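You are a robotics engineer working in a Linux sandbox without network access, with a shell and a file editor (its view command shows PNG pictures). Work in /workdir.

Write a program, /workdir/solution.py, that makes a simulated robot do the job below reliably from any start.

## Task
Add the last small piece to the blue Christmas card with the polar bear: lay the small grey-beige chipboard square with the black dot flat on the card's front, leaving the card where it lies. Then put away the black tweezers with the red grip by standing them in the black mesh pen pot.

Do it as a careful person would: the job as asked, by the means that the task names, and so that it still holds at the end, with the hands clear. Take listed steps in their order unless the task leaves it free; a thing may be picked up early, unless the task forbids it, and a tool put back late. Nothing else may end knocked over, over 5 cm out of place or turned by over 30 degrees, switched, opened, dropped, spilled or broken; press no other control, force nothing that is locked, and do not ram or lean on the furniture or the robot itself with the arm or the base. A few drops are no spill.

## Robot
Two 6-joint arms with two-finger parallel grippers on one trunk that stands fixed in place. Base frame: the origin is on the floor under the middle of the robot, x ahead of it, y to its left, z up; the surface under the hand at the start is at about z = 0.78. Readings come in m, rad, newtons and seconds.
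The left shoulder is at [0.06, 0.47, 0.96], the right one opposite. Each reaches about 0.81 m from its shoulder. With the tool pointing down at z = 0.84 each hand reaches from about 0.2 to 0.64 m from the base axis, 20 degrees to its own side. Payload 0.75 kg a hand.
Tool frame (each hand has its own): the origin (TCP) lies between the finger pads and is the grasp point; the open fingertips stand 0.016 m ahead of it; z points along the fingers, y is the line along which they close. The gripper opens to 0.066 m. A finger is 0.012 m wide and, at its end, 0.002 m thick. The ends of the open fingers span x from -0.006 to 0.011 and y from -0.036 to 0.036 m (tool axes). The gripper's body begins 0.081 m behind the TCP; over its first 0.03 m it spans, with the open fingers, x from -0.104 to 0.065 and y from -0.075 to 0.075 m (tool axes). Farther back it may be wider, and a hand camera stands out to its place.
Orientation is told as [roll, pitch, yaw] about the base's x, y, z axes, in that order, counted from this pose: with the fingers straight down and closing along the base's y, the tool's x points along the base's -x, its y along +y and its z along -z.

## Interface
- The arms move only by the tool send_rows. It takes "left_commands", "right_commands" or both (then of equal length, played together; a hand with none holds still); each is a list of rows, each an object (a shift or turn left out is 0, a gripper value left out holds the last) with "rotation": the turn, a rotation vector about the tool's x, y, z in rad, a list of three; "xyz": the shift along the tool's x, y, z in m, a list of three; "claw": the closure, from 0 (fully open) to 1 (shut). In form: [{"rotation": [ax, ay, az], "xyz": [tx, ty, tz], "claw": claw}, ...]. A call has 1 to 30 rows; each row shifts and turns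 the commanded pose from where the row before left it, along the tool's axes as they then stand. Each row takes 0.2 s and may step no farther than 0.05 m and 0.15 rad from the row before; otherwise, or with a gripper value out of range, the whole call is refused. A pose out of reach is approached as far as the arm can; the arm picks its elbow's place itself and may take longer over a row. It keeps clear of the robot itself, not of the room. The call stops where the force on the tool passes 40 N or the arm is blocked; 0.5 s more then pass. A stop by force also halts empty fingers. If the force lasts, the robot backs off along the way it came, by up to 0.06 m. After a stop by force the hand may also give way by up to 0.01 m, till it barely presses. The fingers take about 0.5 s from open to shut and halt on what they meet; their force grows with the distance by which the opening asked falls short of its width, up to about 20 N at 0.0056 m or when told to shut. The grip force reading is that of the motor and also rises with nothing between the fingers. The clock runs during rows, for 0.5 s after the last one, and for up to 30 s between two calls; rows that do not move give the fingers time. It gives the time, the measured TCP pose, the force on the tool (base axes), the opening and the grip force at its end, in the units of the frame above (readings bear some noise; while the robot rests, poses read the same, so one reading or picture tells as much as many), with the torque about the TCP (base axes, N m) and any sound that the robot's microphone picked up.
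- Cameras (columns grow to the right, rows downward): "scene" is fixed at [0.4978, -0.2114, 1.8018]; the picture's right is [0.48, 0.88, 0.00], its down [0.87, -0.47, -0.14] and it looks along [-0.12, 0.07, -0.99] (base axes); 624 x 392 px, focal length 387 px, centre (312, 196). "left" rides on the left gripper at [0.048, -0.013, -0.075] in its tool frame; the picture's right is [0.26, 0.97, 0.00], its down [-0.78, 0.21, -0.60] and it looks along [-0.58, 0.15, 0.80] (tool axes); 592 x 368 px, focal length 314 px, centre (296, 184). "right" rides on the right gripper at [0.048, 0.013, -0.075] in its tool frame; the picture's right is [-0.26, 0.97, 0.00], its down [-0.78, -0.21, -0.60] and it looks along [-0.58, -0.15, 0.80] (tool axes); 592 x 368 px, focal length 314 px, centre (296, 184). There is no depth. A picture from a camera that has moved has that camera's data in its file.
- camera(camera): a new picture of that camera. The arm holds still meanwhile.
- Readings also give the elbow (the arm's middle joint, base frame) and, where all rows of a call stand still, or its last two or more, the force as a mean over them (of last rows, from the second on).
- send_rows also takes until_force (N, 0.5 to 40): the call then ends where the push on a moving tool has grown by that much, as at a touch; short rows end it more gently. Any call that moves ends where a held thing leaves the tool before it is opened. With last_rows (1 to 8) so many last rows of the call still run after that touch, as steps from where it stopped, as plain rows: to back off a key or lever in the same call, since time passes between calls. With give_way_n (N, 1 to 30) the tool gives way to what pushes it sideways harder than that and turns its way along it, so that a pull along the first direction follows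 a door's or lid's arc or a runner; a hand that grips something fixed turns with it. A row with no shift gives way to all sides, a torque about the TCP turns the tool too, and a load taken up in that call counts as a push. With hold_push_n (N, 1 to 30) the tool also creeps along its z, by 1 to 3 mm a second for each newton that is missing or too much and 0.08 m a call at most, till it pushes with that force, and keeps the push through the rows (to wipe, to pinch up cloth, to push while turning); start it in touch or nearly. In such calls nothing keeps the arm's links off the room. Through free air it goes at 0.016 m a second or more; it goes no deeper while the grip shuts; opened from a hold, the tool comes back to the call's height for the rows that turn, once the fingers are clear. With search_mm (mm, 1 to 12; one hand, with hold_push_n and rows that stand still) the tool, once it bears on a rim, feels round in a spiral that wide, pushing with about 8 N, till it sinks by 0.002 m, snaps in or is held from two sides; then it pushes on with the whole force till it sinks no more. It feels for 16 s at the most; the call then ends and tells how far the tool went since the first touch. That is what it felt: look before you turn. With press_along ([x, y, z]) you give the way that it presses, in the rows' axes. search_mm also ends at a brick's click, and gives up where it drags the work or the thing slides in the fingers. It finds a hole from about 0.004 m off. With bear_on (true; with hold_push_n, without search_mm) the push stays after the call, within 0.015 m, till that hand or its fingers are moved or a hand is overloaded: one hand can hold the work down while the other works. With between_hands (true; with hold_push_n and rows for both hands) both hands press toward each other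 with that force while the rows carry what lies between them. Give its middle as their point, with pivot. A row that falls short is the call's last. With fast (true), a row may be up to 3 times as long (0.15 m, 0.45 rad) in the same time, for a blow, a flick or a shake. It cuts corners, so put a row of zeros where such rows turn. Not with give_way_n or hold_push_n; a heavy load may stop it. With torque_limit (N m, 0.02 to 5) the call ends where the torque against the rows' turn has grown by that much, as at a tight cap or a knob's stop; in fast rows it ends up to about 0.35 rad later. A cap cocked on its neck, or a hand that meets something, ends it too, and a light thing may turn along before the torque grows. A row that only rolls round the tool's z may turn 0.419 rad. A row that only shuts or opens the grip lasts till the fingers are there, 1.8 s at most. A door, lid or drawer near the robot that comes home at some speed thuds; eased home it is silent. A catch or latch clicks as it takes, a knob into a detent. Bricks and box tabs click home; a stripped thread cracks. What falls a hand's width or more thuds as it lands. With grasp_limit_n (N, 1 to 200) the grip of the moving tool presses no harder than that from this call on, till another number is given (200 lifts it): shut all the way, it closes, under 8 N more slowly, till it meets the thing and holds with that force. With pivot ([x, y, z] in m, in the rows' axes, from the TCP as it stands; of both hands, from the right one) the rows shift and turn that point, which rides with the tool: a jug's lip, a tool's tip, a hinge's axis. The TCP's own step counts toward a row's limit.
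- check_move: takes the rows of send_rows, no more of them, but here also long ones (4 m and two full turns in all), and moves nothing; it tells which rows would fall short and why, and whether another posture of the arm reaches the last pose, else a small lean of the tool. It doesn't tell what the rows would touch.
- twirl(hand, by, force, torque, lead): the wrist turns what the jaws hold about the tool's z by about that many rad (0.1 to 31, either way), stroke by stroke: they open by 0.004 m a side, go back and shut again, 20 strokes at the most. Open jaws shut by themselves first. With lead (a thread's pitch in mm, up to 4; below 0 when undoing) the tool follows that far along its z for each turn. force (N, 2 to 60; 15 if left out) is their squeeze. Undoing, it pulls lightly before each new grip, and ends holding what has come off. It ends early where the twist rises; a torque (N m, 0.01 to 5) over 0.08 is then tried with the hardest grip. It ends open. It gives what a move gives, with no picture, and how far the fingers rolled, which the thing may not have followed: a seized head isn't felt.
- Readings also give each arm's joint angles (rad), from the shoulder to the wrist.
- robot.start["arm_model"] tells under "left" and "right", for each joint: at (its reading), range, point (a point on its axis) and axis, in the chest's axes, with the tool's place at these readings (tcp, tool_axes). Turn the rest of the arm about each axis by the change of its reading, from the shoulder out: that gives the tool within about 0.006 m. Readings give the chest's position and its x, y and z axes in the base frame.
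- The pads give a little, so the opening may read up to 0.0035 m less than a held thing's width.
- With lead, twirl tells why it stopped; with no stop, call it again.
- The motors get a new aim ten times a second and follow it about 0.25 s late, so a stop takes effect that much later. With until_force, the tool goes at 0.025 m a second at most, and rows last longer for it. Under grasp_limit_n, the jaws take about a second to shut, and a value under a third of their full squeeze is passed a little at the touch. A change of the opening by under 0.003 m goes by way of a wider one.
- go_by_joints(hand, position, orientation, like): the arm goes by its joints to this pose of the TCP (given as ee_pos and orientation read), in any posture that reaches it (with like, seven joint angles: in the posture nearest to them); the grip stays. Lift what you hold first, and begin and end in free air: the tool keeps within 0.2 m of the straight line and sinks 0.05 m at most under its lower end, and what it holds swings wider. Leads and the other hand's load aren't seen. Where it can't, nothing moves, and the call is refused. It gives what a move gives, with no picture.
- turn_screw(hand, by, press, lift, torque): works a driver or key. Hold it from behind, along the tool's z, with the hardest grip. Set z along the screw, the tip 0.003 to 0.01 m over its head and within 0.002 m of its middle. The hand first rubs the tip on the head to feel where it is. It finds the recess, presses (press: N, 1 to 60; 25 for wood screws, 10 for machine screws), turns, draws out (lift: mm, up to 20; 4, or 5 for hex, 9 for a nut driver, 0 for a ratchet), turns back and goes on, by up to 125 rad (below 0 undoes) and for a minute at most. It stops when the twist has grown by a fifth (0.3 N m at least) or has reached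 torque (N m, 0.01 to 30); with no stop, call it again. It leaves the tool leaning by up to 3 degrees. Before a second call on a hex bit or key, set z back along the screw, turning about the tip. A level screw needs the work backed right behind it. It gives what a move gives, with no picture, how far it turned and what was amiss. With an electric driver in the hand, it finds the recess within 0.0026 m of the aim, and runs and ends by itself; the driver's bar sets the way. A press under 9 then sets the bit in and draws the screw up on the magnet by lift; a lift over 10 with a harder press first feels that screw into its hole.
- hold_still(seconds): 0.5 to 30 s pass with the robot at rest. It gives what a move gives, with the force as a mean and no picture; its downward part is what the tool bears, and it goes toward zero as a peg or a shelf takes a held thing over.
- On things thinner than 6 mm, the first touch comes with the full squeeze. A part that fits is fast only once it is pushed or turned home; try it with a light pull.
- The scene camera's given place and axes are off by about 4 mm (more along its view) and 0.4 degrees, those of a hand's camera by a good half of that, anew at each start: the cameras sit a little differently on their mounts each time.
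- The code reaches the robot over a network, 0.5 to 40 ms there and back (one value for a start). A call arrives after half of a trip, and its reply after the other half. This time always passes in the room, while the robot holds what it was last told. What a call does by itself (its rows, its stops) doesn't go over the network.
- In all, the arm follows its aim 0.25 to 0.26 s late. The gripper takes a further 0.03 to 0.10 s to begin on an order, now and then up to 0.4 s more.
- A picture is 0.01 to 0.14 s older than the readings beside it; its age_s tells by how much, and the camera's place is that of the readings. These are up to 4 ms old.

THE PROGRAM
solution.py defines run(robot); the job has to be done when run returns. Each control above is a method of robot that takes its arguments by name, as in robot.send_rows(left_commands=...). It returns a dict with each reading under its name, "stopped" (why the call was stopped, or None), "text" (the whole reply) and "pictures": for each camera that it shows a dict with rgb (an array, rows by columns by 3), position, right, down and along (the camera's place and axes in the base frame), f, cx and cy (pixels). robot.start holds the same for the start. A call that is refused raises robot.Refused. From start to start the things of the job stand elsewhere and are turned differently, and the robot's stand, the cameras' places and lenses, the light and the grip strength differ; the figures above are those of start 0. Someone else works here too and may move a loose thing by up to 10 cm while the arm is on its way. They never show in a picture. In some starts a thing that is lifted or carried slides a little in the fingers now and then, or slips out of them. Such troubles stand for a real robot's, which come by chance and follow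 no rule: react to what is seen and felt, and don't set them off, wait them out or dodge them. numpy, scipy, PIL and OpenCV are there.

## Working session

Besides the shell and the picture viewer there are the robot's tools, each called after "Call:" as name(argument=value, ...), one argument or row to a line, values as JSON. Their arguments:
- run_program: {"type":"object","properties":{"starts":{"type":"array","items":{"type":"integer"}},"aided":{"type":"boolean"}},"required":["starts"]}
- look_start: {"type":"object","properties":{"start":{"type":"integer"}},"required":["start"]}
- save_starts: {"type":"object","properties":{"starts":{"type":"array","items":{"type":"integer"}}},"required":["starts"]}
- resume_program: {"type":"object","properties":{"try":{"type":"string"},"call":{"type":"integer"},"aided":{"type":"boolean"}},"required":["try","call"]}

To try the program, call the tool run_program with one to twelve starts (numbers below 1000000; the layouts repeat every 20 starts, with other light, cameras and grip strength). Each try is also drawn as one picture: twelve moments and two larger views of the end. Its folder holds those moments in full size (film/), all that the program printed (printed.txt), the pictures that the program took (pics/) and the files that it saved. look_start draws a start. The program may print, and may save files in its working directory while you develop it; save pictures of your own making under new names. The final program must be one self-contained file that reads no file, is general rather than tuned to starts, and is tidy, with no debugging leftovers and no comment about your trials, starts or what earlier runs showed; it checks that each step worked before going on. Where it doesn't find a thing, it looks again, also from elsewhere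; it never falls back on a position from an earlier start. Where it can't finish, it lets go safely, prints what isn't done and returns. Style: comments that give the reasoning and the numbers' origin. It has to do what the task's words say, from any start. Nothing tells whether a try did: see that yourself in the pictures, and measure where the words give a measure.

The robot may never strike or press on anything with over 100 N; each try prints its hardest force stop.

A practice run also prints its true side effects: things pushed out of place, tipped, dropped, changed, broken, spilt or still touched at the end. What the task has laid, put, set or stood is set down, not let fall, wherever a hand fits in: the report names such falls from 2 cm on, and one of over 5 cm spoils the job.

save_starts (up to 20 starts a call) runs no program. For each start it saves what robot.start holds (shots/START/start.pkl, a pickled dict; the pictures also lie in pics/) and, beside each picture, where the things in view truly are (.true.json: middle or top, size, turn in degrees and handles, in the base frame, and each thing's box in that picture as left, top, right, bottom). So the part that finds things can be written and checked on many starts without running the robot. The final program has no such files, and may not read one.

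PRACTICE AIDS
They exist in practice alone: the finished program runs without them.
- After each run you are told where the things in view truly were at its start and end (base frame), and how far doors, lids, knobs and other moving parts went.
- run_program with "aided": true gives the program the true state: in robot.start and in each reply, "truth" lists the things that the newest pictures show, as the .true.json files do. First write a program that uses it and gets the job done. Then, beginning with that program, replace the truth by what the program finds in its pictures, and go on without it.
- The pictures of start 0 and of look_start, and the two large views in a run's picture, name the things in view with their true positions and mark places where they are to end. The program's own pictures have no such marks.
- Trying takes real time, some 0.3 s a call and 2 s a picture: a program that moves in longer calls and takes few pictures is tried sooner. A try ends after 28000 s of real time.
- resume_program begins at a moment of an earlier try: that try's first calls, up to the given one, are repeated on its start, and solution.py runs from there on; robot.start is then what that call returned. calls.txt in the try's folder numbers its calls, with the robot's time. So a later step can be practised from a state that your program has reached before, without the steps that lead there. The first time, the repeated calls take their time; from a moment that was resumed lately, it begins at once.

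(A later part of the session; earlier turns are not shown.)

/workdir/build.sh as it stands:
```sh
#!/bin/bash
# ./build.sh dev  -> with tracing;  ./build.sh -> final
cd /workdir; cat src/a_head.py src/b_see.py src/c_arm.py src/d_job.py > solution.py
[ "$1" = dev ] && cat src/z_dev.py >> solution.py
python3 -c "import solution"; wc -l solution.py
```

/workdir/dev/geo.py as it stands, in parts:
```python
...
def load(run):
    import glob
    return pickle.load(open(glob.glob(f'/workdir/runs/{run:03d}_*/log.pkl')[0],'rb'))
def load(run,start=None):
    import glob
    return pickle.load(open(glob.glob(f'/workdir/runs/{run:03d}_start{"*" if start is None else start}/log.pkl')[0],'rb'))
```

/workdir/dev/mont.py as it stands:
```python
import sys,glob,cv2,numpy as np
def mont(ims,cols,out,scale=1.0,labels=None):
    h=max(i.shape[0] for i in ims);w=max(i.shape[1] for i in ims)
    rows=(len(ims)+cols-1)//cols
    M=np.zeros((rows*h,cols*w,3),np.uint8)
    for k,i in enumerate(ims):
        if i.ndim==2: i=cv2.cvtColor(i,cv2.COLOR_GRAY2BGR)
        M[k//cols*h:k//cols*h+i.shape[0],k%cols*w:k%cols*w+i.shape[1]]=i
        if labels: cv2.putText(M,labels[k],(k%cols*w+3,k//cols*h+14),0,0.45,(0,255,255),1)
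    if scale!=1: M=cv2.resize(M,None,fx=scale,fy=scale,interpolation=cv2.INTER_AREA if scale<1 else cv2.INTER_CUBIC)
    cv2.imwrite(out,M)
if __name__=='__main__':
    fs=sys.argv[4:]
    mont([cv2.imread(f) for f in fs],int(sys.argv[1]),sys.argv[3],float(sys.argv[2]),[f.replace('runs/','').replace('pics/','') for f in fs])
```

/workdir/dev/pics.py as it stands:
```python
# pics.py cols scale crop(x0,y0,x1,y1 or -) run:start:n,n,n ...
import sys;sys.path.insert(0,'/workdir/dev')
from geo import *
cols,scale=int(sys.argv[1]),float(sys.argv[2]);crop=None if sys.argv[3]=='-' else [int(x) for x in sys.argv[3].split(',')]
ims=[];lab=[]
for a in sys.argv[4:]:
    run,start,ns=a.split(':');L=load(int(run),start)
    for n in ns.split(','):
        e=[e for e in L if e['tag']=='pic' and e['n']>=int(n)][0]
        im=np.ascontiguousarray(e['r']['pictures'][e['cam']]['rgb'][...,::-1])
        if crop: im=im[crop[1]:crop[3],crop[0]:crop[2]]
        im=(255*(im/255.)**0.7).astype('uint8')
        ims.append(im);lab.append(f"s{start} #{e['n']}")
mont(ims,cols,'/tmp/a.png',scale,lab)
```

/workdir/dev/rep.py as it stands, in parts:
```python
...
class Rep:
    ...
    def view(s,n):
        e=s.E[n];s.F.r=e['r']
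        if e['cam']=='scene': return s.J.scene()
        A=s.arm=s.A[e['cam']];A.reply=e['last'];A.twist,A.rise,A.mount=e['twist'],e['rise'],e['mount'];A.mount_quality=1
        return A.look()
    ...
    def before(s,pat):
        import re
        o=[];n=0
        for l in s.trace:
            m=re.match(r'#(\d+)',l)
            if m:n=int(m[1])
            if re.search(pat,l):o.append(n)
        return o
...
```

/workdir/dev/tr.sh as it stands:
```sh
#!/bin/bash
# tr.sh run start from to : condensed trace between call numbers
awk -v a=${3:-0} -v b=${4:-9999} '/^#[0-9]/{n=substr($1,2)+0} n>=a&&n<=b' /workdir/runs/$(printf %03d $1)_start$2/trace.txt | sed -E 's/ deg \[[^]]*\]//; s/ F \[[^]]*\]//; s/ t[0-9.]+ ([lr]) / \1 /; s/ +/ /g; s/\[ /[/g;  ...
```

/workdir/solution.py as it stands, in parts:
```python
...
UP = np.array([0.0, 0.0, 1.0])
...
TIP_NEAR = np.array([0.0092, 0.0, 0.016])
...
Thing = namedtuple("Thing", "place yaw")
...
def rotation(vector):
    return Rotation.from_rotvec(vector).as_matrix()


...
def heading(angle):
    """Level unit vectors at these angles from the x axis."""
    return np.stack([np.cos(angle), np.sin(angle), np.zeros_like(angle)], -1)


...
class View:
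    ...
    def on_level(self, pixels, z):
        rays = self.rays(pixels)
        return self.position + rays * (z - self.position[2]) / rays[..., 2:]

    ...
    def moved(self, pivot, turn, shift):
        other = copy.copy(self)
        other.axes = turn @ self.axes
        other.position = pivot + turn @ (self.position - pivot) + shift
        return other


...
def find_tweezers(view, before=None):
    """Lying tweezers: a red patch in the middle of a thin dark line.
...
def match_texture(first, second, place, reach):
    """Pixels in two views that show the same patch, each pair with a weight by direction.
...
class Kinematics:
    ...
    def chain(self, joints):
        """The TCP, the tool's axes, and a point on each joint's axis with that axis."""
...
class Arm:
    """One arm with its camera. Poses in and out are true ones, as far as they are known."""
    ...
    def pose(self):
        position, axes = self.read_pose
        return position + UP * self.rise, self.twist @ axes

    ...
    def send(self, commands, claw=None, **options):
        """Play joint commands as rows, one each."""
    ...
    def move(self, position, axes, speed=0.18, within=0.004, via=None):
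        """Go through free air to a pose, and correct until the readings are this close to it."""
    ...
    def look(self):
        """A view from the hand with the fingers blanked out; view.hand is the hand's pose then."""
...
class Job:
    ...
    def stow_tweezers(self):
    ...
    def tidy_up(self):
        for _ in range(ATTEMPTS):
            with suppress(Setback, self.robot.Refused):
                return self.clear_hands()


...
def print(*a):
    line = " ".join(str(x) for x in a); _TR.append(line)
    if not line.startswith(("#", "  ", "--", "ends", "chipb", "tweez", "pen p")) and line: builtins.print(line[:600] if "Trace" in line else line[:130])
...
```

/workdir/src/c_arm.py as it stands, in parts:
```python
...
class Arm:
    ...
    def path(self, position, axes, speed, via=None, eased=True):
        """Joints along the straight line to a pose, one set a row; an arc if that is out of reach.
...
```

View /tmp/a.png

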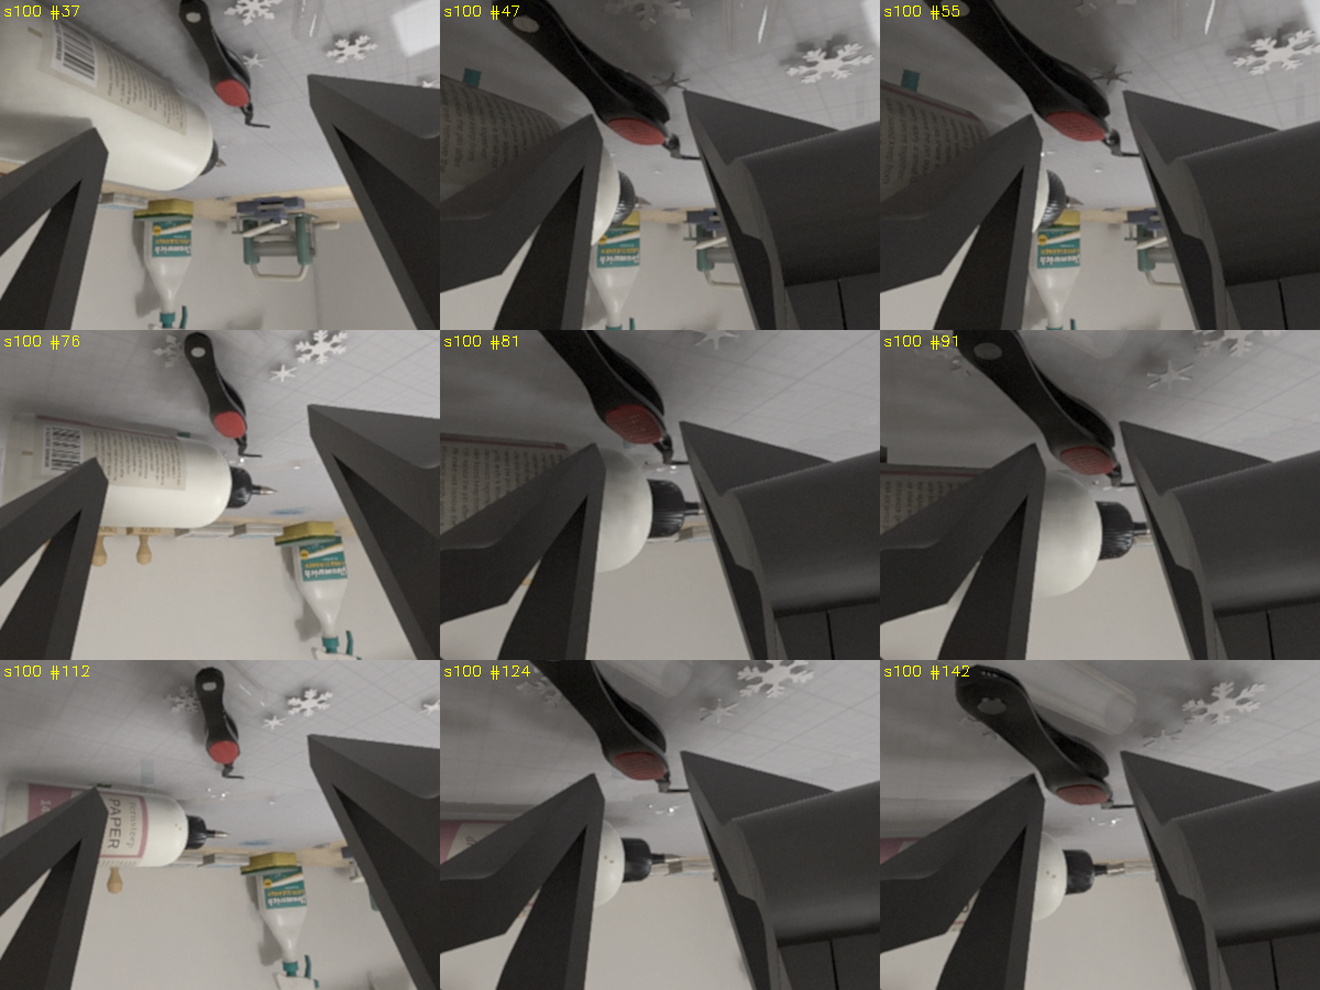

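```bash
cd /workdir && dev/tr.sh 19 104 36 110 | grep -v "find_pot\|find_card\|shows_in\|find_square\|open" | awk '/look/{printf "%s ", $1; next} {print}' | head -50
```

```text
#36(1) r mv [.631 -.272 .845] err [-0.6 0.4 -0.4] w66.0/0.2 
#37(1)  find_tweezers [667.9 -204.3 786. ] y82.0
#37(0) r level twist [2.3 -0.2 -3.5] rise 6.2 w66.0/0.2 
 find_tweezers [685.1 -184.5 786. ] y76.0
#39(1) r mv [.681 -.187 .819] err [0.2 0.7 -1.3] w28.0/0.1 
#40(1)  find_tweezers [684.8 -190.5 786. ] y76.0
#43(3) r mv [.680 -.193 .819] err [-0.6 -0.4 -1.4] w28.0/0.1 
#44(1)  find_tweezers [684.2 -190.6 786. ] y76.0
#46(2) r touch_down to [.680 -.194 .807] err [0.2 -1. -0.6] w28.0/0.0 
#47(1)  find_tweezers [688.7 -186.1 786. ] y76.0
#48(1) r mv [.684 -.189 .819] err [0.8 -0.3 1.6] w28.0/0.0 
#49(1)  find_tweezers [687.3 -190.5 786. ] y78.0
#50(1) r mv [.683 -.193 .819] err [0.4 0.1 1.6] w28.0/0.1 
#51(1)  find_tweezers [686.4 -190.2 786. ] y78.0
#53(2) r touch_down to [.682 -.193 .807] err [0.3 1.1 0.2] w28.0/0.0 
#54(1)  find_tweezers [688.3 -186.3 786. ] y76.0
#56(2) r grip w15.1/5.4 
#58(2) r grip w14.6/15.6 
#59(1) r mv [.682 -.192 .825] err [-0.4 -0.2 -3.1] w14.6/15.6 
#60(1) r mv [.647 -.322 .866] err [7.8 43.8 -6.5] w0.0/10.0 ! 
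Setback: stopped in row 13 (right hand): the held thing left the tool; the commanded pose is now the measured one
#61(1) r grip w0.0/9.4 
#64(2) r mv [.656 -.277 .863] err [0.4 0.8 0. ] w20.0/0.1 
#66(1) r mv [.656 -.276 .888] err [-1.5 0.5 -0.7] w32.0/0.1 
#67(1) r mv [.645 -.284 0.93 ] err [0.7 -0.5 0.8] w32.0/0.1 
#68(1) r mv [.249 -0.52 1.1 ] err [-0.7 -1.5 -1.3] w32.0/0.1 
 find_tweezers [671.2 -245.3 786. ] y80.0
#71(1) r mv [.610 -.407 0.93 ] err [-0.1 -0.9 -1.6] w66.0/0.0 
#72(1) r mv [.630 -.360 .876] err [-0.8 -0. -0.1] w66.0/0.0 
#73(1)  find_tweezers [653.4 -252.8 786. ] y86.0
#74(1) r mv [.628 -.322 .845] err [1.2 0. 0.7] w66.0/0.0 
#75(1)  find_tweezers [654.5 -250.2 786. ] y86.0
#75(0) r level twist [2.1 -0.3 -2.6] rise 6.3 w66.0/0.0 
 find_tweezers [668.1 -227.4 786. ] y82.0
#77(1) r mv [.664 -.231 .819] err [0.3 0.8 1.6] w28.0/0.1 
#78(1)  find_tweezers [670. -233.7 786. ] y80.0
#80(2) r mv [.666 -.237 .819] err [0.4 1. 0.5] w28.0/0.2 
#81(1)  find_tweezers [669.4 -233.1 786. ] y82.0
#83(2) r touch_down to [.665 -.236 .807] err [1.5 0.3 -0.1] w28.2/0.2 
#84(1)  find_tweezers [671.3 -228.5 786. ] y82.0
#86(2) r mv [.667 -.232 .819] err [0.5 0.1 1. ] w28.0/0.1 
#87(1)  find_tweezers [669.5 -233.7 786. ] y82.0
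#89(2) r mv [.665 -.237 .819] err [0. -0. -1.5] w28.0/0.1 
#90(1)  find_tweezers [670. -231.6 786. ] y82.0
#92(2) r mv [.666 -.235 .819] err [1.5 0.6 0.8] w28.0/0.1 
#93(1)  find_tweezers [669.5 -233.5 786. ] y82.0
#95(2) r touch_down to [.665 -.237 .807] err [0.7 1.3 0. ] w28.1/0.5 
#96(1)  find_tweezers [671.3 -228.8 786. ] y82.0
#98(2) r mv [.667 -.232 .819] err [-0.6 -0.1 0.5] w28.0/0.0 
#99(1)  find_tweezers [669.7 -233.3 786. ] y82.0
```

```bash
cd /workdir && python3 dev/pics.py 2 1.1 - 19:104:37,54,73,75,96,107; ls runs/019_start104/film runs/019_start104; python3 - <<'EOF'
import sys;sys.path.insert(0,'/workdir/dev')
from geo import *
ims=[];lab=[]
for s in (100,104):
    L=load(19,s)
    P=[e for e in L if e['tag']=='pic' and e['cam']=='scene']
    for e in P[1:]:
        im=e['r']['pictures']['scene']['rgb'][...,::-1]
        p=e['r']['pictures']['scene']; d=np.array([.64,-.24,.786])-p['position']; u=int(p['cx']+p['f']*d@p['right']/(d@p['along'])); v=int(p['cy']+p['f']*d@p['down']/(d@p['along']))
        ims.append(np.ascontiguousarray(im[v-50:v+50,u-55:u+55]));lab.append(f"{s} #{e['n']}")
mont(ims,4,'/tmp/b.png',3,lab)
EOF
```

```text
runs/019_start104:
calls.txt
film
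film.png
log.pkl
pics
printed.txt
solution.py
trace.txt

runs/019_start104/film:
00_0s.png
01_17s.png
02_33s.png
03_52s.png
04_65s.png
05_85s.png
06_98s.png
07_119s.png
08_134s.png
09_160s.png
10_195s.png
11_208s.png
```

View /tmp/a.png

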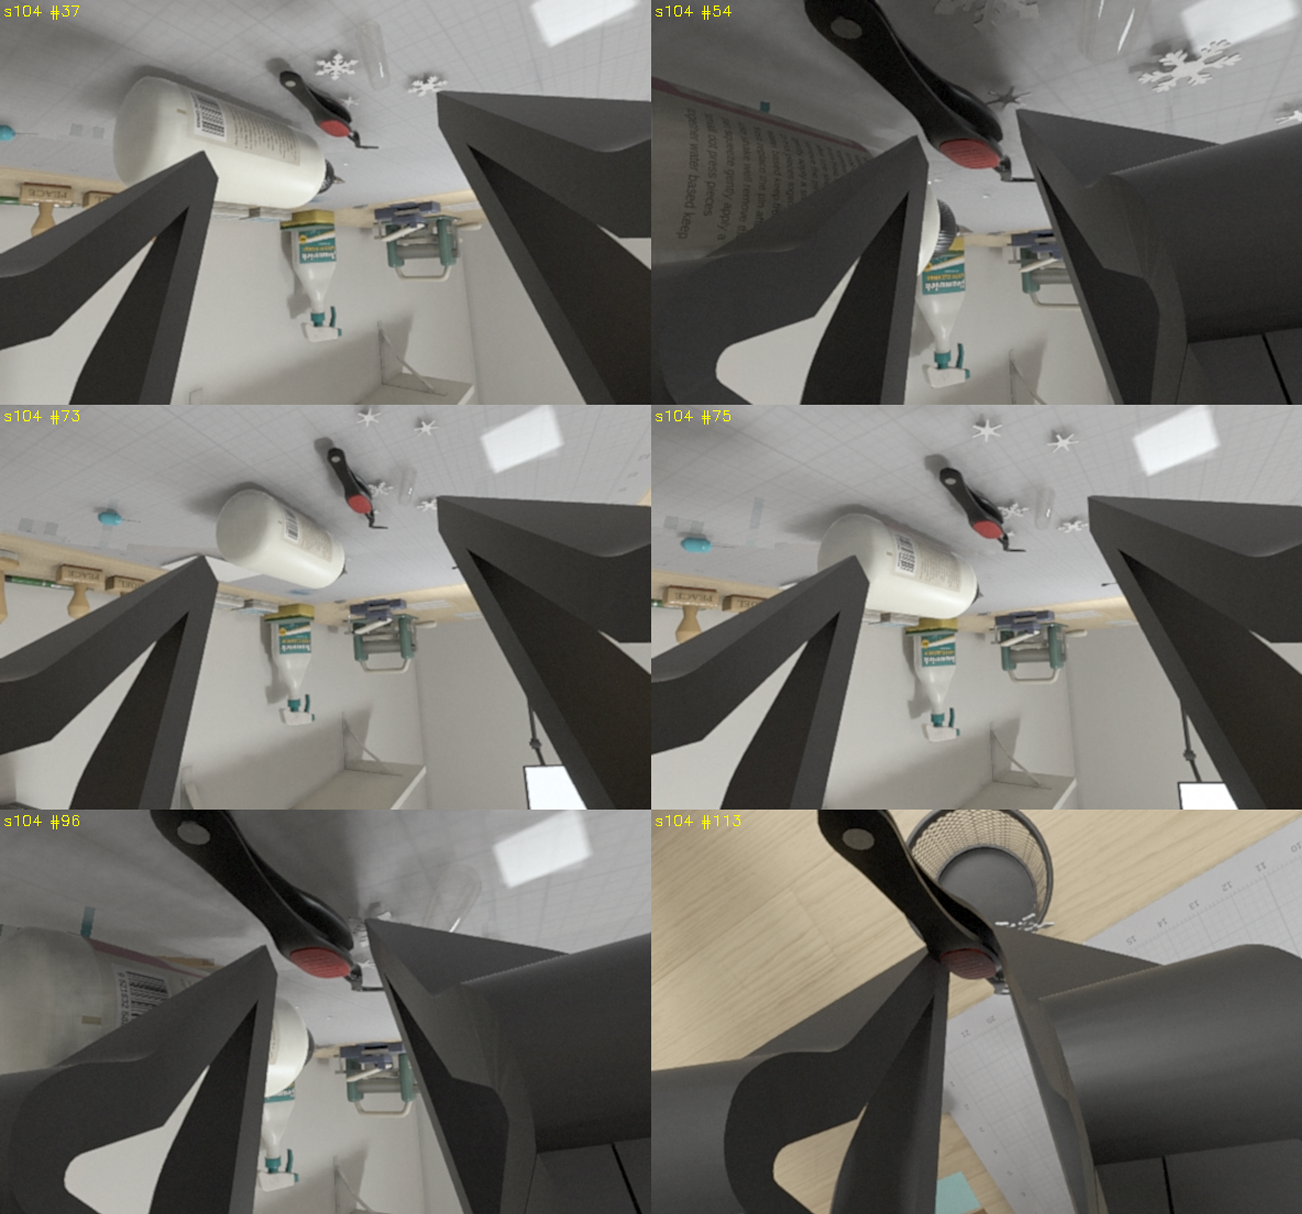

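```bash
cd /workdir && python3 dev/pics.py 4 2.0 270,50,430,180 19:104:75,78,81,84,87,90,93,96,99,101,104,113
```

```text
(no output)
```

View /tmp/a.png

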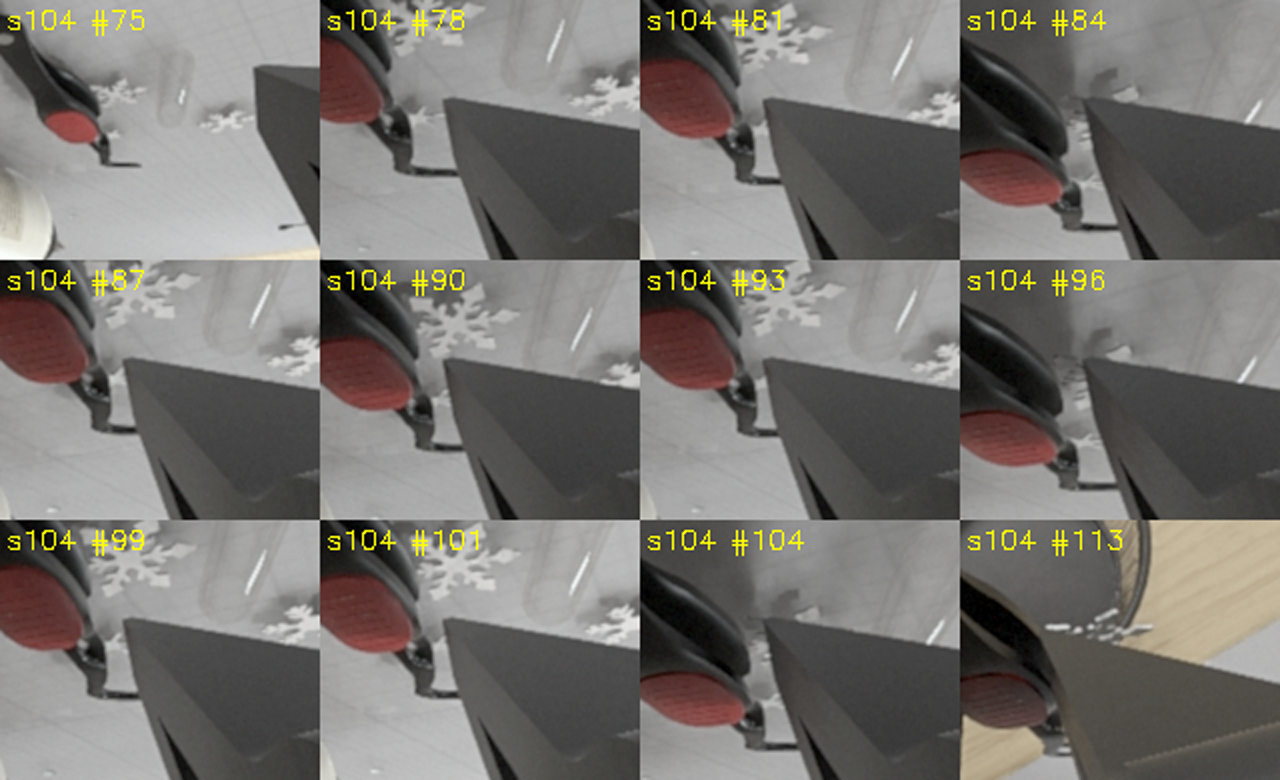

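```bash
cd /workdir && cat dev/rep.py; cat > src/z_hover.py <<'EOF'
class Done(Exception): pass
def _run(robot):
    job = Job(robot); job.tidy_up()
    arm = job.arms[1]
    td = Arm.touch_down
    def exp(self, position, axes, press):
        self.look()
        for mode in ("shift", "wrist", "shift", "wrist"):
            td(self, position, axes, press); print("--", mode); self.look()
            if mode == "shift":
                p = self.pose[0]
                for k in (1.5, 3):
                    self.move(p + UP * k / 1000, self.pose[1], speed=0.02); self.look()
            else:
                for k in range(4):
                    tcp, _, pts, ax = self.model.chain(self.joints)
                    J = np.cross(ax, tcp - pts)[:, 2] * [0, 0, 0, 1, 1, 0]
                    self.send([self.command + J / (J @ J) * 0.001]); self.look()
            self.move(position + UP * 0.012, axes, speed=0.08, within=0.002); self.look()
        raise Done
    Arm.touch_down = exp
    try: job.stow_tweezers()
    except Done: pass
    job.tidy_up()
EOF
./build.sh dev; cat src/z_hover.py >> solution.py
```

```text
from tplan import *
from explib import truth
class Rep:
    def __init__(s,run,start):
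        s.L=load(run,start);s.F=Fake();s.F.start=s.L[0]['r'];s.J=Job(s.F);s.A=dict(zip(('left','right'),s.J.arms))
        s.E={e['n']:e for e in s.L[1:]};s.pics=[e['n'] for e in s.L if e['tag']=='pic']
        s.trace=open(f'/workdir/runs/{run:03d}_start{start}/trace.txt').read().split('\n')
    def view(s,n):
        e=s.E[n];s.F.r=e['r']
        if e['cam']=='scene': return s.J.scene()
        A=s.arm=s.A[e['cam']];A.reply=e['last'];A.twist,A.rise,A.mount=e['twist'],e['rise'],e['mount'];A.mount_quality=1
        return A.look()
    def truth(s,n,name):
        for e in s.L[n::-1]:
            t=truth(e['r'],name) if 'truth' in e['r'] else None
            if t: return t
    def before(s,pat):
        import re
        o=[];n=0
        for l in s.trace:
            m=re.match(r'#(\d+)',l)
            if m:n=int(m[1])
            if re.search(pat,l):o.append(n)
        return o
def lab(im,t):
    im=np.ascontiguousarray(im);cv2.putText(im,t,(5,22),0,.7,(0,255,255),2);return im
1354 solution.py
```

Call:
run_program(
  starts=[100,104,107,105],
  aided=true,
)

```text
start 100: the program ran to its end; ended at 74 s after 69 calls; force stops 0; side effects: none; picture: runs/020_start100/film.png
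truly, at the start (base frame, m): chipboard square middle [0.379, -0.01, 0.781], turned 29.0 degrees; tweezers middle [0.688, -0.189, 0.791], turned -99.0 degrees; pen pot middle [0.4, -0.276, 0.829], turned -44.0 degrees; card front middle [0.374, -0.136, 0.782], turned to -0.0 degrees (shut 0.0, open 172.0); ribbon bow middle [0.371, -0.167, 0.786], turned to -0.0 degrees (shut -4.0, open 60.0); ribbon bow middle [0.379, -0.196, 0.783], turned to -4.5 degrees (shut -9.0, open 60.0); wax pick middle [0.587, 0.013, 0.79], turned 99.0 degrees
truly, at the end (base frame, m): chipboard square middle [0.379, -0.01, 0.781], turned 29.0 degrees; tweezers middle [0.688, -0.189, 0.791], turned -99.0 degrees; pen pot middle [0.4, -0.276, 0.829], turned -44.0 degrees; card offcut middle [0.525, 0.594, 0.784], turned -95.0 degrees; card offcut middle [0.525, 0.618, 0.784], turned -91.0 degrees; scrap tray middle [0.525, 0.63, 0.792], turned -90.0 degrees; card offcut middle [0.525, 0.642, 0.784], turned -87.0 degrees; card offcut middle [0.525, 0.666, 0.784], turned -83.0 degrees
truly, parts that move: card front turns from 0 (shut) to 172 (open) degrees: -0 at the start, -0 to -0 on the way, -0 at the end; ribbon bow turns from -4 (shut) to 60 (open) degrees: -0 at the start, -0 to -0 on the way, -0 at the end; ribbon bow turns from -9 (shut) to 60 (open) degrees: -4.5 at the start, -4.5 to -4.5 on the way, -4.5 at the end; tweezer grip turns from 0 (shut) to 4 (open) degrees: -0 at the start, -0 to -0 on the way, -0 at the end; sequin box lid turns from 0 (shut) to 150 (open) degrees: -0 at the start, -0 to -0 on the way, -0 at the end

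start 104: the program ran to its end; ended at 37 s after 27 calls; force stops 0; side effects: none; picture: runs/020_start104/film.png
truly, at the start (base frame, m): chipboard square middle [0.397, 0.176, 0.781], turned -56.0 degrees; tweezers middle [0.688, -0.189, 0.791], turned -99.0 degrees; pen pot middle [0.422, -0.325, 0.829], turned -126.0 degrees; card front middle [0.393, 0.021, 0.782], turned to -0.0 degrees (shut 0.0, open 172.0); ribbon bow middle [0.406, -0.007, 0.786], turned to -0.0 degrees (shut -4.0, open 60.0); ribbon bow middle [0.428, -0.028, 0.783], turned to -4.5 degrees (shut -9.0, open 60.0); wax pick middle [0.587, 0.013, 0.79], turned 99.0 degrees; feathery paper snowflake middle [0.637, -0.182, 0.786], turned -72.0 degrees; pick cap middle [0.641, -0.23, 0.791], turned 69.0 degrees; pointed paper snowflake middle [0.608, -0.33, 0.786], turned -82.0 degrees
truly, at the end (base frame, m): chipboard square middle [0.397, 0.176, 0.781], turned -56.0 degrees; christmas card middle [0.394, 0.022, 0.78], turned 117.0 degrees; tweezers middle [0.688, -0.189, 0.791], turned -99.0 degrees; pen pot middle [0.422, -0.325, 0.829], turned -126.0 degrees; card front middle [0.393, 0.021, 0.782], turned to -0.0 degrees (shut 0.0, open 172.0); ribbon bow middle [0.406, -0.007, 0.786], turned to -0.0 degrees (shut -4.0, open 60.0); ribbon bow middle [0.428, -0.028, 0.783], turned to -4.5 degrees (shut -9.0, open 60.0); wax pick middle [0.587, 0.013, 0.79], turned 99.0 degrees
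truly, parts that move: card front turns from 0 (shut) to 172 (open) degrees: -0 at the start, -0 to -0 on the way, -0 at the end; ribbon bow turns from -4 (shut) to 60 (open) degrees: -0 at the start, -0 to -0 on the way, -0 at the end; ribbon bow turns from -9 (shut) to 60 (open) degrees: -4.5 at the start, -4.5 to -4.5 on the way, -4.5 at the end
Trace ^^^^^
  File "solution.py", line 698, in send
    self.reply = self.robot.send_rows(**{self.side + "_commands": rows}, **options)
                 ~~~~~~~~~~~~~~~~~~~~^^^^^^^^^^^^^^^^^^^^^^^^^^^^^^^^^^^^^^^^^^^^^^
  File "solution.py", line 1315, in call
    r = getattr(s.r, name)(**kw); s.n += 1
    return self._answer()
           ~~~~~~~~~~~~^^
Refused: row 1 steps farther than a row can; nothing moved

start 107: the program ran to its end; ended at 80 s after 69 calls; force stops 0; side effects: none; picture: runs/020_start107/film.png
truly, at the start (base frame, m): chipboard square middle [0.41, 0.149, 0.781], turned -99.0 degrees; tweezers middle [0.688, -0.139, 0.791], turned -99.0 degrees; pen pot middle [0.324, -0.271, 0.829], turned -122.0 degrees; ribbon bow middle [0.355, -0.04, 0.783], turned to -4.5 degrees (shut -9.0, open 60.0); ribbon bow middle [0.385, -0.04, 0.786], turned to -0.0 degrees (shut -4.0, open 60.0); card front middle [0.413, -0.053, 0.782], turned to -0.0 degrees (shut 0.0, open 172.0); wax pick middle [0.587, 0.063, 0.79], turned 99.0 degrees; pointed paper snowflake middle [0.608, -0.28, 0.786], turned -82.0 degrees; pick cap middle [0.641, -0.18, 0.791], turned 69.0 degrees; feathery paper snowflake middle [0.637, -0.132, 0.786], turned -72.0 degrees; pointed paper snowflake middle [0.661, -0.178, 0.786], turned -70.0 degrees
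truly, at the end (base frame, m): chipboard square middle [0.41, 0.149, 0.781], turned -99.0 degrees; tweezers middle [0.688, -0.139, 0.791], turned -99.0 degrees; pen pot middle [0.324, -0.271, 0.829], turned -122.0 degrees; card offcut middle [0.525, 0.644, 0.784], turned -95.0 degrees; card offcut middle [0.525, 0.668, 0.784], turned -91.0 degrees; scrap tray middle [0.525, 0.68, 0.792], turned -90.0 degrees
truly, parts that move: ribbon bow turns from -9 (shut) to 60 (open) degrees: -4.5 at the start, -4.5 to -4.5 on the way, -4.5 at the end; ribbon bow turns from -4 (shut) to 60 (open) degrees: -0 at the start, -0 to -0 on the way, -0 at the end; card front turns from 0 (shut) to 172 (open) degrees: -0 at the start, -0 to -0 on the way, -0 at the end; tweezer grip turns from 0 (shut) to 4 (open) degrees: -0 at the start, -0 to -0 on the way, -0 at the end

start 105: the program ran to its end; ended at 77 s after 61 calls; force stops 0; side effects: none; picture: runs/020_start105/film.png
truly, at the start (base frame, m): chipboard square middle [0.388, 0.221, 0.781], turned 165.0 degrees; tweezers middle [0.688, -0.189, 0.791], turned -99.0 degrees; pen pot middle [0.441, -0.239, 0.829], turned -70.0 degrees; ribbon bow middle [0.372, -0.069, 0.786], turned to -0.0 degrees (shut -4.0, open 60.0); ribbon bow middle [0.347, -0.086, 0.783], turned to -4.5 degrees (shut -9.0, open 60.0); card front middle [0.402, -0.063, 0.782], turned to -0.0 degrees (shut 0.0, open 172.0); wax pick middle [0.587, 0.013, 0.79], turned 99.0 degrees
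truly, at the end (base frame, m): chipboard square middle [0.387, 0.216, 0.781], turned 163.0 degrees; tweezers middle [0.688, -0.189, 0.791], turned -99.0 degrees; pen pot middle [0.441, -0.239, 0.829], turned -70.0 degrees; filming light switch middle [0.45, 0.531, 1.257], slid to -0.0 (shut 0.0, open 0.01)
truly, parts that move: ribbon bow turns from -4 (shut) to 60 (open) degrees: -0 at the start, -0 to -0 on the way, -0 at the end; ribbon bow turns from -9 (shut) to 60 (open) degrees: -4.5 at the start, -4.5 to -4.5 on the way, -4.5 at the end; card front turns from 0 (shut) to 172 (open) degrees: -0 at the start, -0 to -0 on the way, -0 at the end; filming light switch slides from 0 (shut) to 10 (open) mm: -0 at the start, -0 to -0 on the way, -0 at the end
```

```bash
cd /workdir && sed -i 's/^    Arm.touch_down = exp/    Arm.touch_down = exp; globals()["find_square"] = lambda *a: None/' src/z_hover.py && ./build.sh dev; cat src/z_hover.py >> solution.py
cat > dev/thover.py <<'EOF'
from rep import *
import re
def motion(a,b,place):
    # true rigid motion of b's hand beyond the read one, about the tip
    tip=b.hand[0]+b.hand[1]@TIP_NEAR
    x=np.zeros(6);sp=np.r_[[.01]*3,[.003]*3]
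    C=lambda x:b.moved(tip,rotation(x[:3]),x[3:])
    for reach,tols in((7,(2e-3,1e-3,4e-4)),(4,(4e-4,2e-4)),(3,(2e-4,1e-4))):
        pa,pb,w=match_texture(a,C(x),place,reach)
        ms=lambda x:np.einsum("nij,nj->ni",w,(a.on_level(pa,place[2])-C(x).on_level(pb,place[2]))[:,:2])
        for t in tols:
            sq=(ms(x)**2).sum(1,keepdims=True);tr=t/(t*t+sq)
            x=least_squares(lambda x:np.r_[(ms(x)*tr).ravel(),x/sp],x,x_scale=sp).x
    return x,len(sq),np.mean(sq<.0003**2)
for st in sys.argv[2:]:
    R=Rep(int(sys.argv[1]),int(st));print('start',st)
    marks=R.before('^--');pics=[n for n in R.pics if R.E[n]['cam']=='right']
    for m,m2 in zip(marks,marks[1:]+[999]):
        ns=[n for n in pics if m<n<=m2];a=R.view(ns[0]);T=Thing(np.array([.688,-.189+.05*(st in('107','110')),.786]),1.4);ta=find_tweezers(a,T);o=[]
        tipa=a.hand[0]+a.hand[1]@TIP_NEAR
        for n in ns[1:]:
            b=R.view(n);d=(b.hand[0]+b.hand[1]@TIP_NEAR-tipa)*1e3;tb=find_tweezers(b,T)
            try: x,N,s=motion(a,b,T.place);tz='%.1f'%(d[2]+x[5]*1e3)+('?' if s<.5 else '')
            except Setback: tz='-'
            o.append('%.1f>%s(%+.1f)'%(d[2],tz,(tb.place-ta.place)@heading(1.1)*1e3))
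        print(' ',(ta.place[:2]*1e3).round(1),*o)
EOF
```

```text
1354 solution.py
```

Call:
run_program(
  starts=[100,104,107,105],
  aided=true,
)

```text
start 100: the program ran to its end; ended at 90 s after 69 calls; force stops 0; side effects: none; picture: runs/021_start100/film.png
truly, at the start (base frame, m): chipboard square middle [0.379, -0.01, 0.781], turned 29.0 degrees; tweezers middle [0.688, -0.189, 0.791], turned -99.0 degrees; pen pot middle [0.4, -0.276, 0.829], turned -44.0 degrees; card front middle [0.374, -0.136, 0.782], turned to -0.0 degrees (shut 0.0, open 172.0); ribbon bow middle [0.371, -0.167, 0.786], turned to -0.0 degrees (shut -4.0, open 60.0); ribbon bow middle [0.379, -0.196, 0.783], turned to -4.5 degrees (shut -9.0, open 60.0); wax pick middle [0.587, 0.013, 0.79], turned 99.0 degrees
truly, at the end (base frame, m): chipboard square middle [0.379, -0.01, 0.781], turned 29.0 degrees; tweezers middle [0.688, -0.189, 0.791], turned -99.0 degrees; pen pot middle [0.4, -0.276, 0.829], turned -44.0 degrees; card offcut middle [0.525, 0.594, 0.784], turned -95.0 degrees; card offcut middle [0.525, 0.618, 0.784], turned -91.0 degrees; scrap tray middle [0.525, 0.63, 0.792], turned -90.0 degrees; card offcut middle [0.525, 0.642, 0.784], turned -87.0 degrees; card offcut middle [0.525, 0.666, 0.784], turned -83.0 degrees
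truly, parts that move: card front turns from 0 (shut) to 172 (open) degrees: -0 at the start, -0 to -0 on the way, -0 at the end; ribbon bow turns from -4 (shut) to 60 (open) degrees: -0 at the start, -0 to -0 on the way, -0 at the end; ribbon bow turns from -9 (shut) to 60 (open) degrees: -4.5 at the start, -4.5 to -4.5 on the way, -4.5 at the end; tweezer grip turns from 0 (shut) to 4 (open) degrees: -0 at the start, -0 to -0 on the way, -0 at the end; sequin box lid turns from 0 (shut) to 150 (open) degrees: -0 at the start, -0 to -0 on the way, -0 at the end; ribbon bow turns from -9 (shut) to 60 (open) degrees: -4.5 at the start, -4.5 to -4.5 on the way, -4.5 at the end

start 104: the program ran to its end; ended at 91 s after 67 calls; force stops 0; side effects: none; picture: runs/021_start104/film.png
truly, at the start (base frame, m): chipboard square middle [0.397, 0.176, 0.781], turned -56.0 degrees; tweezers middle [0.688, -0.189, 0.791], turned -99.0 degrees; pen pot middle [0.422, -0.325, 0.829], turned -126.0 degrees; card front middle [0.393, 0.021, 0.782], turned to -0.0 degrees (shut 0.0, open 172.0); ribbon bow middle [0.406, -0.007, 0.786], turned to -0.0 degrees (shut -4.0, open 60.0); ribbon bow middle [0.428, -0.028, 0.783], turned to -4.5 degrees (shut -9.0, open 60.0); wax pick middle [0.587, 0.013, 0.79], turned 99.0 degrees; feathery paper snowflake middle [0.637, -0.182, 0.786], turned -72.0 degrees; pick cap middle [0.641, -0.23, 0.791], turned 69.0 degrees; pointed paper snowflake middle [0.608, -0.33, 0.786], turned -82.0 degrees
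truly, at the end (base frame, m): chipboard square middle [0.397, 0.176, 0.781], turned -56.0 degrees; tweezers middle [0.69, -0.189, 0.79], turned -100.0 degrees; pen pot middle [0.422, -0.325, 0.829], turned -126.0 degrees
truly, parts that move: card front turns from 0 (shut) to 172 (open) degrees: -0 at the start, -0 to -0 on the way, -0 at the end; ribbon bow turns from -4 (shut) to 60 (open) degrees: -0 at the start, -0 to -0 on the way, -0 at the end; ribbon bow turns from -9 (shut) to 60 (open) degrees: -4.5 at the start, -4.5 to -4.5 on the way, -4.5 at the end; tweezer grip turns from 0 (shut) to 4 (open) degrees: -0 at the start, -0 to -0 on the way, -0 at the end; sequin box lid turns from 0 (shut) to 150 (open) degrees: -0 at the start, -0 to -0 on the way, -0 at the end; ribbon bow turns from -9 (shut) to 60 (open) degrees: -4.5 at the start, -4.5 to -4.5 on the way, -4.5 at the end

start 107: the program ran to its end; ended at 96 s after 68 calls; force stops 0; side effects: none; picture: runs/021_start107/film.png
truly, at the start (base frame, m): chipboard square middle [0.41, 0.149, 0.781], turned -99.0 degrees; tweezers middle [0.688, -0.139, 0.791], turned -99.0 degrees; pen pot middle [0.324, -0.271, 0.829], turned -122.0 degrees; ribbon bow middle [0.355, -0.04, 0.783], turned to -4.5 degrees (shut -9.0, open 60.0); ribbon bow middle [0.385, -0.04, 0.786], turned to -0.0 degrees (shut -4.0, open 60.0); card front middle [0.413, -0.053, 0.782], turned to -0.0 degrees (shut 0.0, open 172.0); wax pick middle [0.587, 0.063, 0.79], turned 99.0 degrees; pointed paper snowflake middle [0.608, -0.28, 0.786], turned -82.0 degrees; pick cap middle [0.641, -0.18, 0.791], turned 69.0 degrees; feathery paper snowflake middle [0.637, -0.132, 0.786], turned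 -72.0 degrees; pointed paper snowflake middle [0.661, -0.178, 0.786], turned -70.0 degrees
truly, at the end (base frame, m): chipboard square middle [0.41, 0.149, 0.781], turned -99.0 degrees; tweezers middle [0.695, -0.141, 0.79], turned -102.0 degrees; pen pot middle [0.324, -0.271, 0.829], turned -122.0 degrees; card offcut middle [0.525, 0.644, 0.784], turned -95.0 degrees; card offcut middle [0.525, 0.668, 0.784], turned -91.0 degrees; scrap tray middle [0.525, 0.68, 0.792], turned -90.0 degrees
truly, parts that move: ribbon bow turns from -9 (shut) to 60 (open) degrees: -4.5 at the start, -4.5 to -4.5 on the way, -4.5 at the end; ribbon bow turns from -4 (shut) to 60 (open) degrees: -0 at the start, -0 to -0 on the way, -0 at the end; card front turns from 0 (shut) to 172 (open) degrees: -0 at the start, -0 to -0 on the way, -0 at the end; tweezer grip turns from 0 (shut) to 4 (open) degrees: -0 at the start, -0 to -0 on the way, -0 at the end; sequin box lid turns from 0 (shut) to 150 (open) degrees: -0 at the start, -0 to -0 on the way, -0 at the end; ribbon bow turns from -4 (shut) to 60 (open) degrees: -0 at the start, -0 to -0 on the way, -0 at the end

start 105: the program ran to its end; ended at 96 s after 72 calls; force stops 0; side effects: none; picture: runs/021_start105/film.png
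truly, at the start (base frame, m): chipboard square middle [0.388, 0.221, 0.781], turned 165.0 degrees; tweezers middle [0.688, -0.189, 0.791], turned -99.0 degrees; pen pot middle [0.441, -0.239, 0.829], turned -70.0 degrees; ribbon bow middle [0.372, -0.069, 0.786], turned to -0.0 degrees (shut -4.0, open 60.0); ribbon bow middle [0.347, -0.086, 0.783], turned to -4.5 degrees (shut -9.0, open 60.0); card front middle [0.402, -0.063, 0.782], turned to -0.0 degrees (shut 0.0, open 172.0); wax pick middle [0.587, 0.013, 0.79], turned 99.0 degrees
truly, at the end (base frame, m): chipboard square middle [0.388, 0.221, 0.781], turned 165.0 degrees; tweezers middle [0.691, -0.189, 0.79], turned -100.0 degrees; pen pot middle [0.441, -0.239, 0.829], turned -70.0 degrees; filming light switch middle [0.45, 0.531, 1.257], slid to -0.0 (shut 0.0, open 0.01); card offcut middle [0.525, 0.618, 0.784], turned -91.0 degrees; scrap tray middle [0.525, 0.63, 0.792], turned -90.0 degrees; card offcut middle [0.525, 0.642, 0.784], turned -87.0 degrees; card offcut middle [0.525, 0.666, 0.784], turned -83.0 degrees
truly, parts that move: ribbon bow turns from -4 (shut) to 60 (open) degrees: -0 at the start, -0 to -0 on the way, -0 at the end; ribbon bow turns from -9 (shut) to 60 (open) degrees: -4.5 at the start, -4.5 to -4.5 on the way, -4.5 at the end; card front turns from 0 (shut) to 172 (open) degrees: -0 at the start, -0 to -0 on the way, -0 at the end; filming light switch slides from 0 (shut) to 10 (open) mm: -0 at the start, -0 to -0 on the way, -0 at the end; tweezer grip turns from 0 (shut) to 4 (open) degrees: -0 at the start, -0 to -0 on the way, -0 at the end; sequin box lid turns from 0 (shut) to 150 (open) degrees: -0 at the start, -0 to -0 on the way, -0 at the end
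```

```bash
cd /workdir/dev && python3 thover.py 21 100 104 107 105
```

```text
start 100
  [ 693.1 -195.6] 0.3>0.0(+1.0) 1.8>1.2(+1.1) 12.1>12.8(-1.4)
  [ 693.8 -194.6] 0.4>0.4(-0.1) 0.7>0.9(-0.1) 1.3>1.5(-0.9) 3.0>3.2(-0.9) 12.4>13.2(-2.3)
  [ 693.6 -194.7] -0.1>0.1(-0.4) -0.3>-0.3(-0.5) 12.1>12.4?(-3.0)
  [ 693.3 -195. ] 0.4>0.0(+1.1) 0.7>0.4(+0.3) 1.4>0.9(+1.0) 3.4>3.0(+0.9) 11.6>11.7(-1.6)
start 104
  [ 686.2 -187.4] 1.1>1.1(-0.8) 0.0>-0.1(-0.1) 14.7>-(-3.4)
  [ 687.3 -188.1] 0.6>0.3(+0.5) 1.5>1.7(-0.9) 1.8>2.1(-0.7) 3.2>3.3(-0.4) 13.3>14.0(-3.5)
  [ 687.7 -188. ] 0.5>0.7(-1.5) 2.2>2.6(-2.1) 14.8>-(-3.5)
  [ 687.5 -188.1] 0.1>0.1(+0.1) 1.5>2.0(-0.9) 2.8>3.2(-1.0) 2.8>3.1(-1.3) 13.1>12.5(-3.3)
start 107
  [ 692.1 -139.2] 0.4>0.6(-0.9) 0.9>1.2(-1.5) 6.4>6.5(-2.0)
  [ 700.5 -141. ] 0.0>0.0(-0.5) 1.9>1.4(-0.5) 2.2>1.9(-0.3) 3.4>2.9(-1.1) 12.3>-(-3.7)
  [ 700.6 -140.8] 0.2>0.1(+0.3) 0.0>0.3(-0.3) 10.9>11.5(-4.0)
  [ 699.  -140.2] 0.2>0.1(+0.5) 0.6>0.6(-0.2) 1.1>1.1(-0.2) 4.5>4.0(-1.7) 9.7>9.7(-3.0)
start 105
  [ 690.4 -202.2] 2.3>2.0(-0.2) 2.5>2.4(-0.5) 12.4>-(-1.7)
  [ 690.3 -202.2] 0.0>-0.1(+0.3) 1.6>1.2(+0.8) 2.9>2.5(+0.6) 3.2>2.7(+0.3) 15.0>-(-1.1)
  [ 690.1 -202.5] 0.1>0.0(-0.4) 0.1>-0.0(+0.5) 16.1>-(-1.0)
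  [ 691.4 -202.6] -0.1>0.0(-0.3) 0.8>1.0(-0.0) 2.2>1.9(+0.7) 3.4>2.9(+1.1) 12.3>12.5(-1.0)
```

```bash
cd /workdir && python3 - <<'EOF'
import sys;sys.path.insert(0,'/workdir/dev')
from geo import *
L=load(19,100)
for e in L[1:]:
    if e['n'] in (60,61): print(e['n'],len(e['kw']['right_commands']),e['r']['stopped'],[l for l in e['r']['text'].split('\n') if not l.startswith(('left','chest','right_j','right_e','right_o','right_t'))])
EOF
grep -n -B9 "Setback" runs/019_start106/trace.txt | head -22 | cut -c1-170 | sed -E 's/ deg \[[^]]*\]//; s/ F \[[^]]*\]//; s/ +/ /g'
```

```text
60 5 None ['time_s: 102.6', 'right_ft_force: [23.9, 6.0, -8.9]', 'right_width: 0.0', 'right_grasp_force: 0.0', "right joints allow a turn about the tool's z of: [4.363, -1.745]"]
61 2 stopped in row 2 (right hand): the held thing left the tool; the commanded pose is now the measured one ['time_s: 103.4', 'right_ft_force: [13.1, 2.5, 0.4]', 'right_mean force: [27.23, 6.52, -7.85]', 'right_width: 0.0', 'right_grasp_force: 0.1', "right joints allow a turn about the tool's z of: [4.363, -1.745]", 'stopped in row 2 (right hand): the held thing left the tool; the commanded pose is now the measured one']
12-#8(1) t19.7 l look w66.1/0.0 
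13- find_square [380.8 216.7 780. ] y231.6
14-#8(0) t19.7 l level twist [0.2 2.4 2.6] rise -2.2 w66.1/0.0 
15- find_square [376.3 218.2 780. ] y234.5
16-#9(1) t21.8 l set_opening w50.0/0.0 
17-#10(1) t23.9 l move to [0.377 0.2177 0.8109] err [-0.8 -0.5 -0. ] w50.0/0.1 
18-#11(1) t23.9 l look w50.0/0.1 
19- find_square [375.9 218.1 780. ] y234.5
20-#11(0) t23.9 l touch_down to [0.3766 0.2176 0.7989] err [-0.4 -0.4 12. ] w50.0/0.1 ! 
21:Setback: the left hand cannot reach [0.377 0.218 0.795]
--
33-#20(1) t41.1 l look w66.1/0.1 
34- find_square [381.1 217.2 780. ] y231.9
35-#20(0) t41.1 l level twist [-0.2 2.9 3.2] rise -2.4 w66.1/0.1 
36- find_square [375.9 218.5 780. ] y235.5
37-#21(1) t43.2 l set_opening w50.0/0.1 
38-#23(2) t46.3 l move to [0.3767 0.218 0.8109] err [ 0.5 -1.2 1.5] w50.0/0.1 
39-#24(1) t46.3 l look w50.0/0.1 
40- find_square [375.6 217.3 780. ] y235.1
41-#24(0) t46.3 l touch_down to [0.3763 0.2168 0.7989] err [ 0.9 -0. 13.5] w50.0/0.1 ! 
42:Setback: the left hand cannot reach [0.376 0.217 0.795]
--
```

```bash
cd /workdir && dev/tr.sh 19 105 | grep -B5 -A0 "Setback" | grep -v "open"; echo; dev/tr.sh 19 105 | tail -22 | grep -v open; echo; dev/tr.sh 19 110 | grep -B7 "Setback" | grep -v open;  dev/tr.sh 19 110 | grep "r grip"
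```

```text
#50(2) r grip w15.0/5.0 
#51(1) r grip w14.7/15.7 
#52(1) r mv [.686 -.200 .825] err [-1.8 -0.4 -4.2] w14.7/15.5 
#53(1) r mv [.650 -.328 .857] err [11.7 61.5 -12.9] w0.0/17.7 ! 
Setback: stopped in row 12 (right hand): the held thing left the tool; the commanded pose is now the measured one
--
#93(2) r grip w0.0/19.5 
#94(1) r grip w0.0/18.9 
Setback: the fingers are 0 mm apart and do not hold the tweezers
--
#147(1) r mv [.471 -.268 .982] err [0.3 1.2 -0.5] w66.0/0.1 
#148(1) r look w66.0/0.1 
 find_rim [438. -238. 784.] y0.0
 shows_in_pot False
Setback: the hand does not see the tweezers in the pot

#135(1) r grip w14.7/15.7 
#136(1) r mv [.659 -.224 .824] err [1.2 0.6 0.2] w14.7/14.9 
#137(1) r mv [.639 -.353 .857] err [1.3 1.7 3.6] w14.7/15.4 
#139(2) r mv [.475 -.273 .978] err [-0.1 -1.2 -0.1] w14.4/14.4 
#140(1) r look w14.4/14.4 
 find_rim [439. -239. 788.] y0.0
#141(1) r mv [.438 -.238 .905] err [-0. 0.4 0.5] w14.4/14.7 
#142(1) r look w14.4/14.7 
 find_rim [442. -239. 784.] y0.0
#143(1) r mv [.436 -.233 .869] err [-0.4 -1. 1.1] w14.4/14.1 
#145(1) r mv [.436 -.233 .982] err [-1.3 -0.7 -1. ] w21.3/0.1 
#147(1) r mv [.471 -.268 .982] err [0.3 1.2 -0.5] w66.0/0.1 
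#148(1) r look w66.0/0.1 
 find_rim [438. -238. 784.] y0.0
 shows_in_pot False
Setback: the hand does not see the tweezers in the pot
#149(1) r mv [0.25 -.519 1.1001] err [1.4 0.1 1.3] w66.0/0.0 
 find_pot [444. -244. 780.] y0.0
 shows_in_pot True
# end 

#85(2) r grip w16.3/4.0 
#87(2) r grip w14.7/16.5 
#88(1) r mv [.680 -.136 .827] err [-2.8 -2. -9.3] w14.5/15.5 
#89(1) r mv [.642 -.268 .863] err [14.3 81.1 -22.7] w0.0/22.6 ! 
Setback: stopped in row 10 (right hand): the held thing left the tool; the commanded pose is now the measured one
--
 find_tweezers [660.9 -172.9 786. ] y84.0
#105(0) r level twist [1.5 -1. -3.2] rise 7.0 w66.0/0.1 
 find_tweezers [678.1 -150.8 786. ] y80.0
#110(4) r mv [.673 -.154 .820] err [0.6 -0. 1.2] w28.4/0.0 
#111(1) r look w28.4/0.0 
 find_tweezers None
Setback: the hand does not see the tweezers at the same place as before
#85(2) r grip w16.3/4.0 
#87(2) r grip w14.7/16.5 
#90(1) r grip w0.0/22.6 
#153(2) r grip w16.5/3.0 
#155(2) r grip w14.7/15.6 
```

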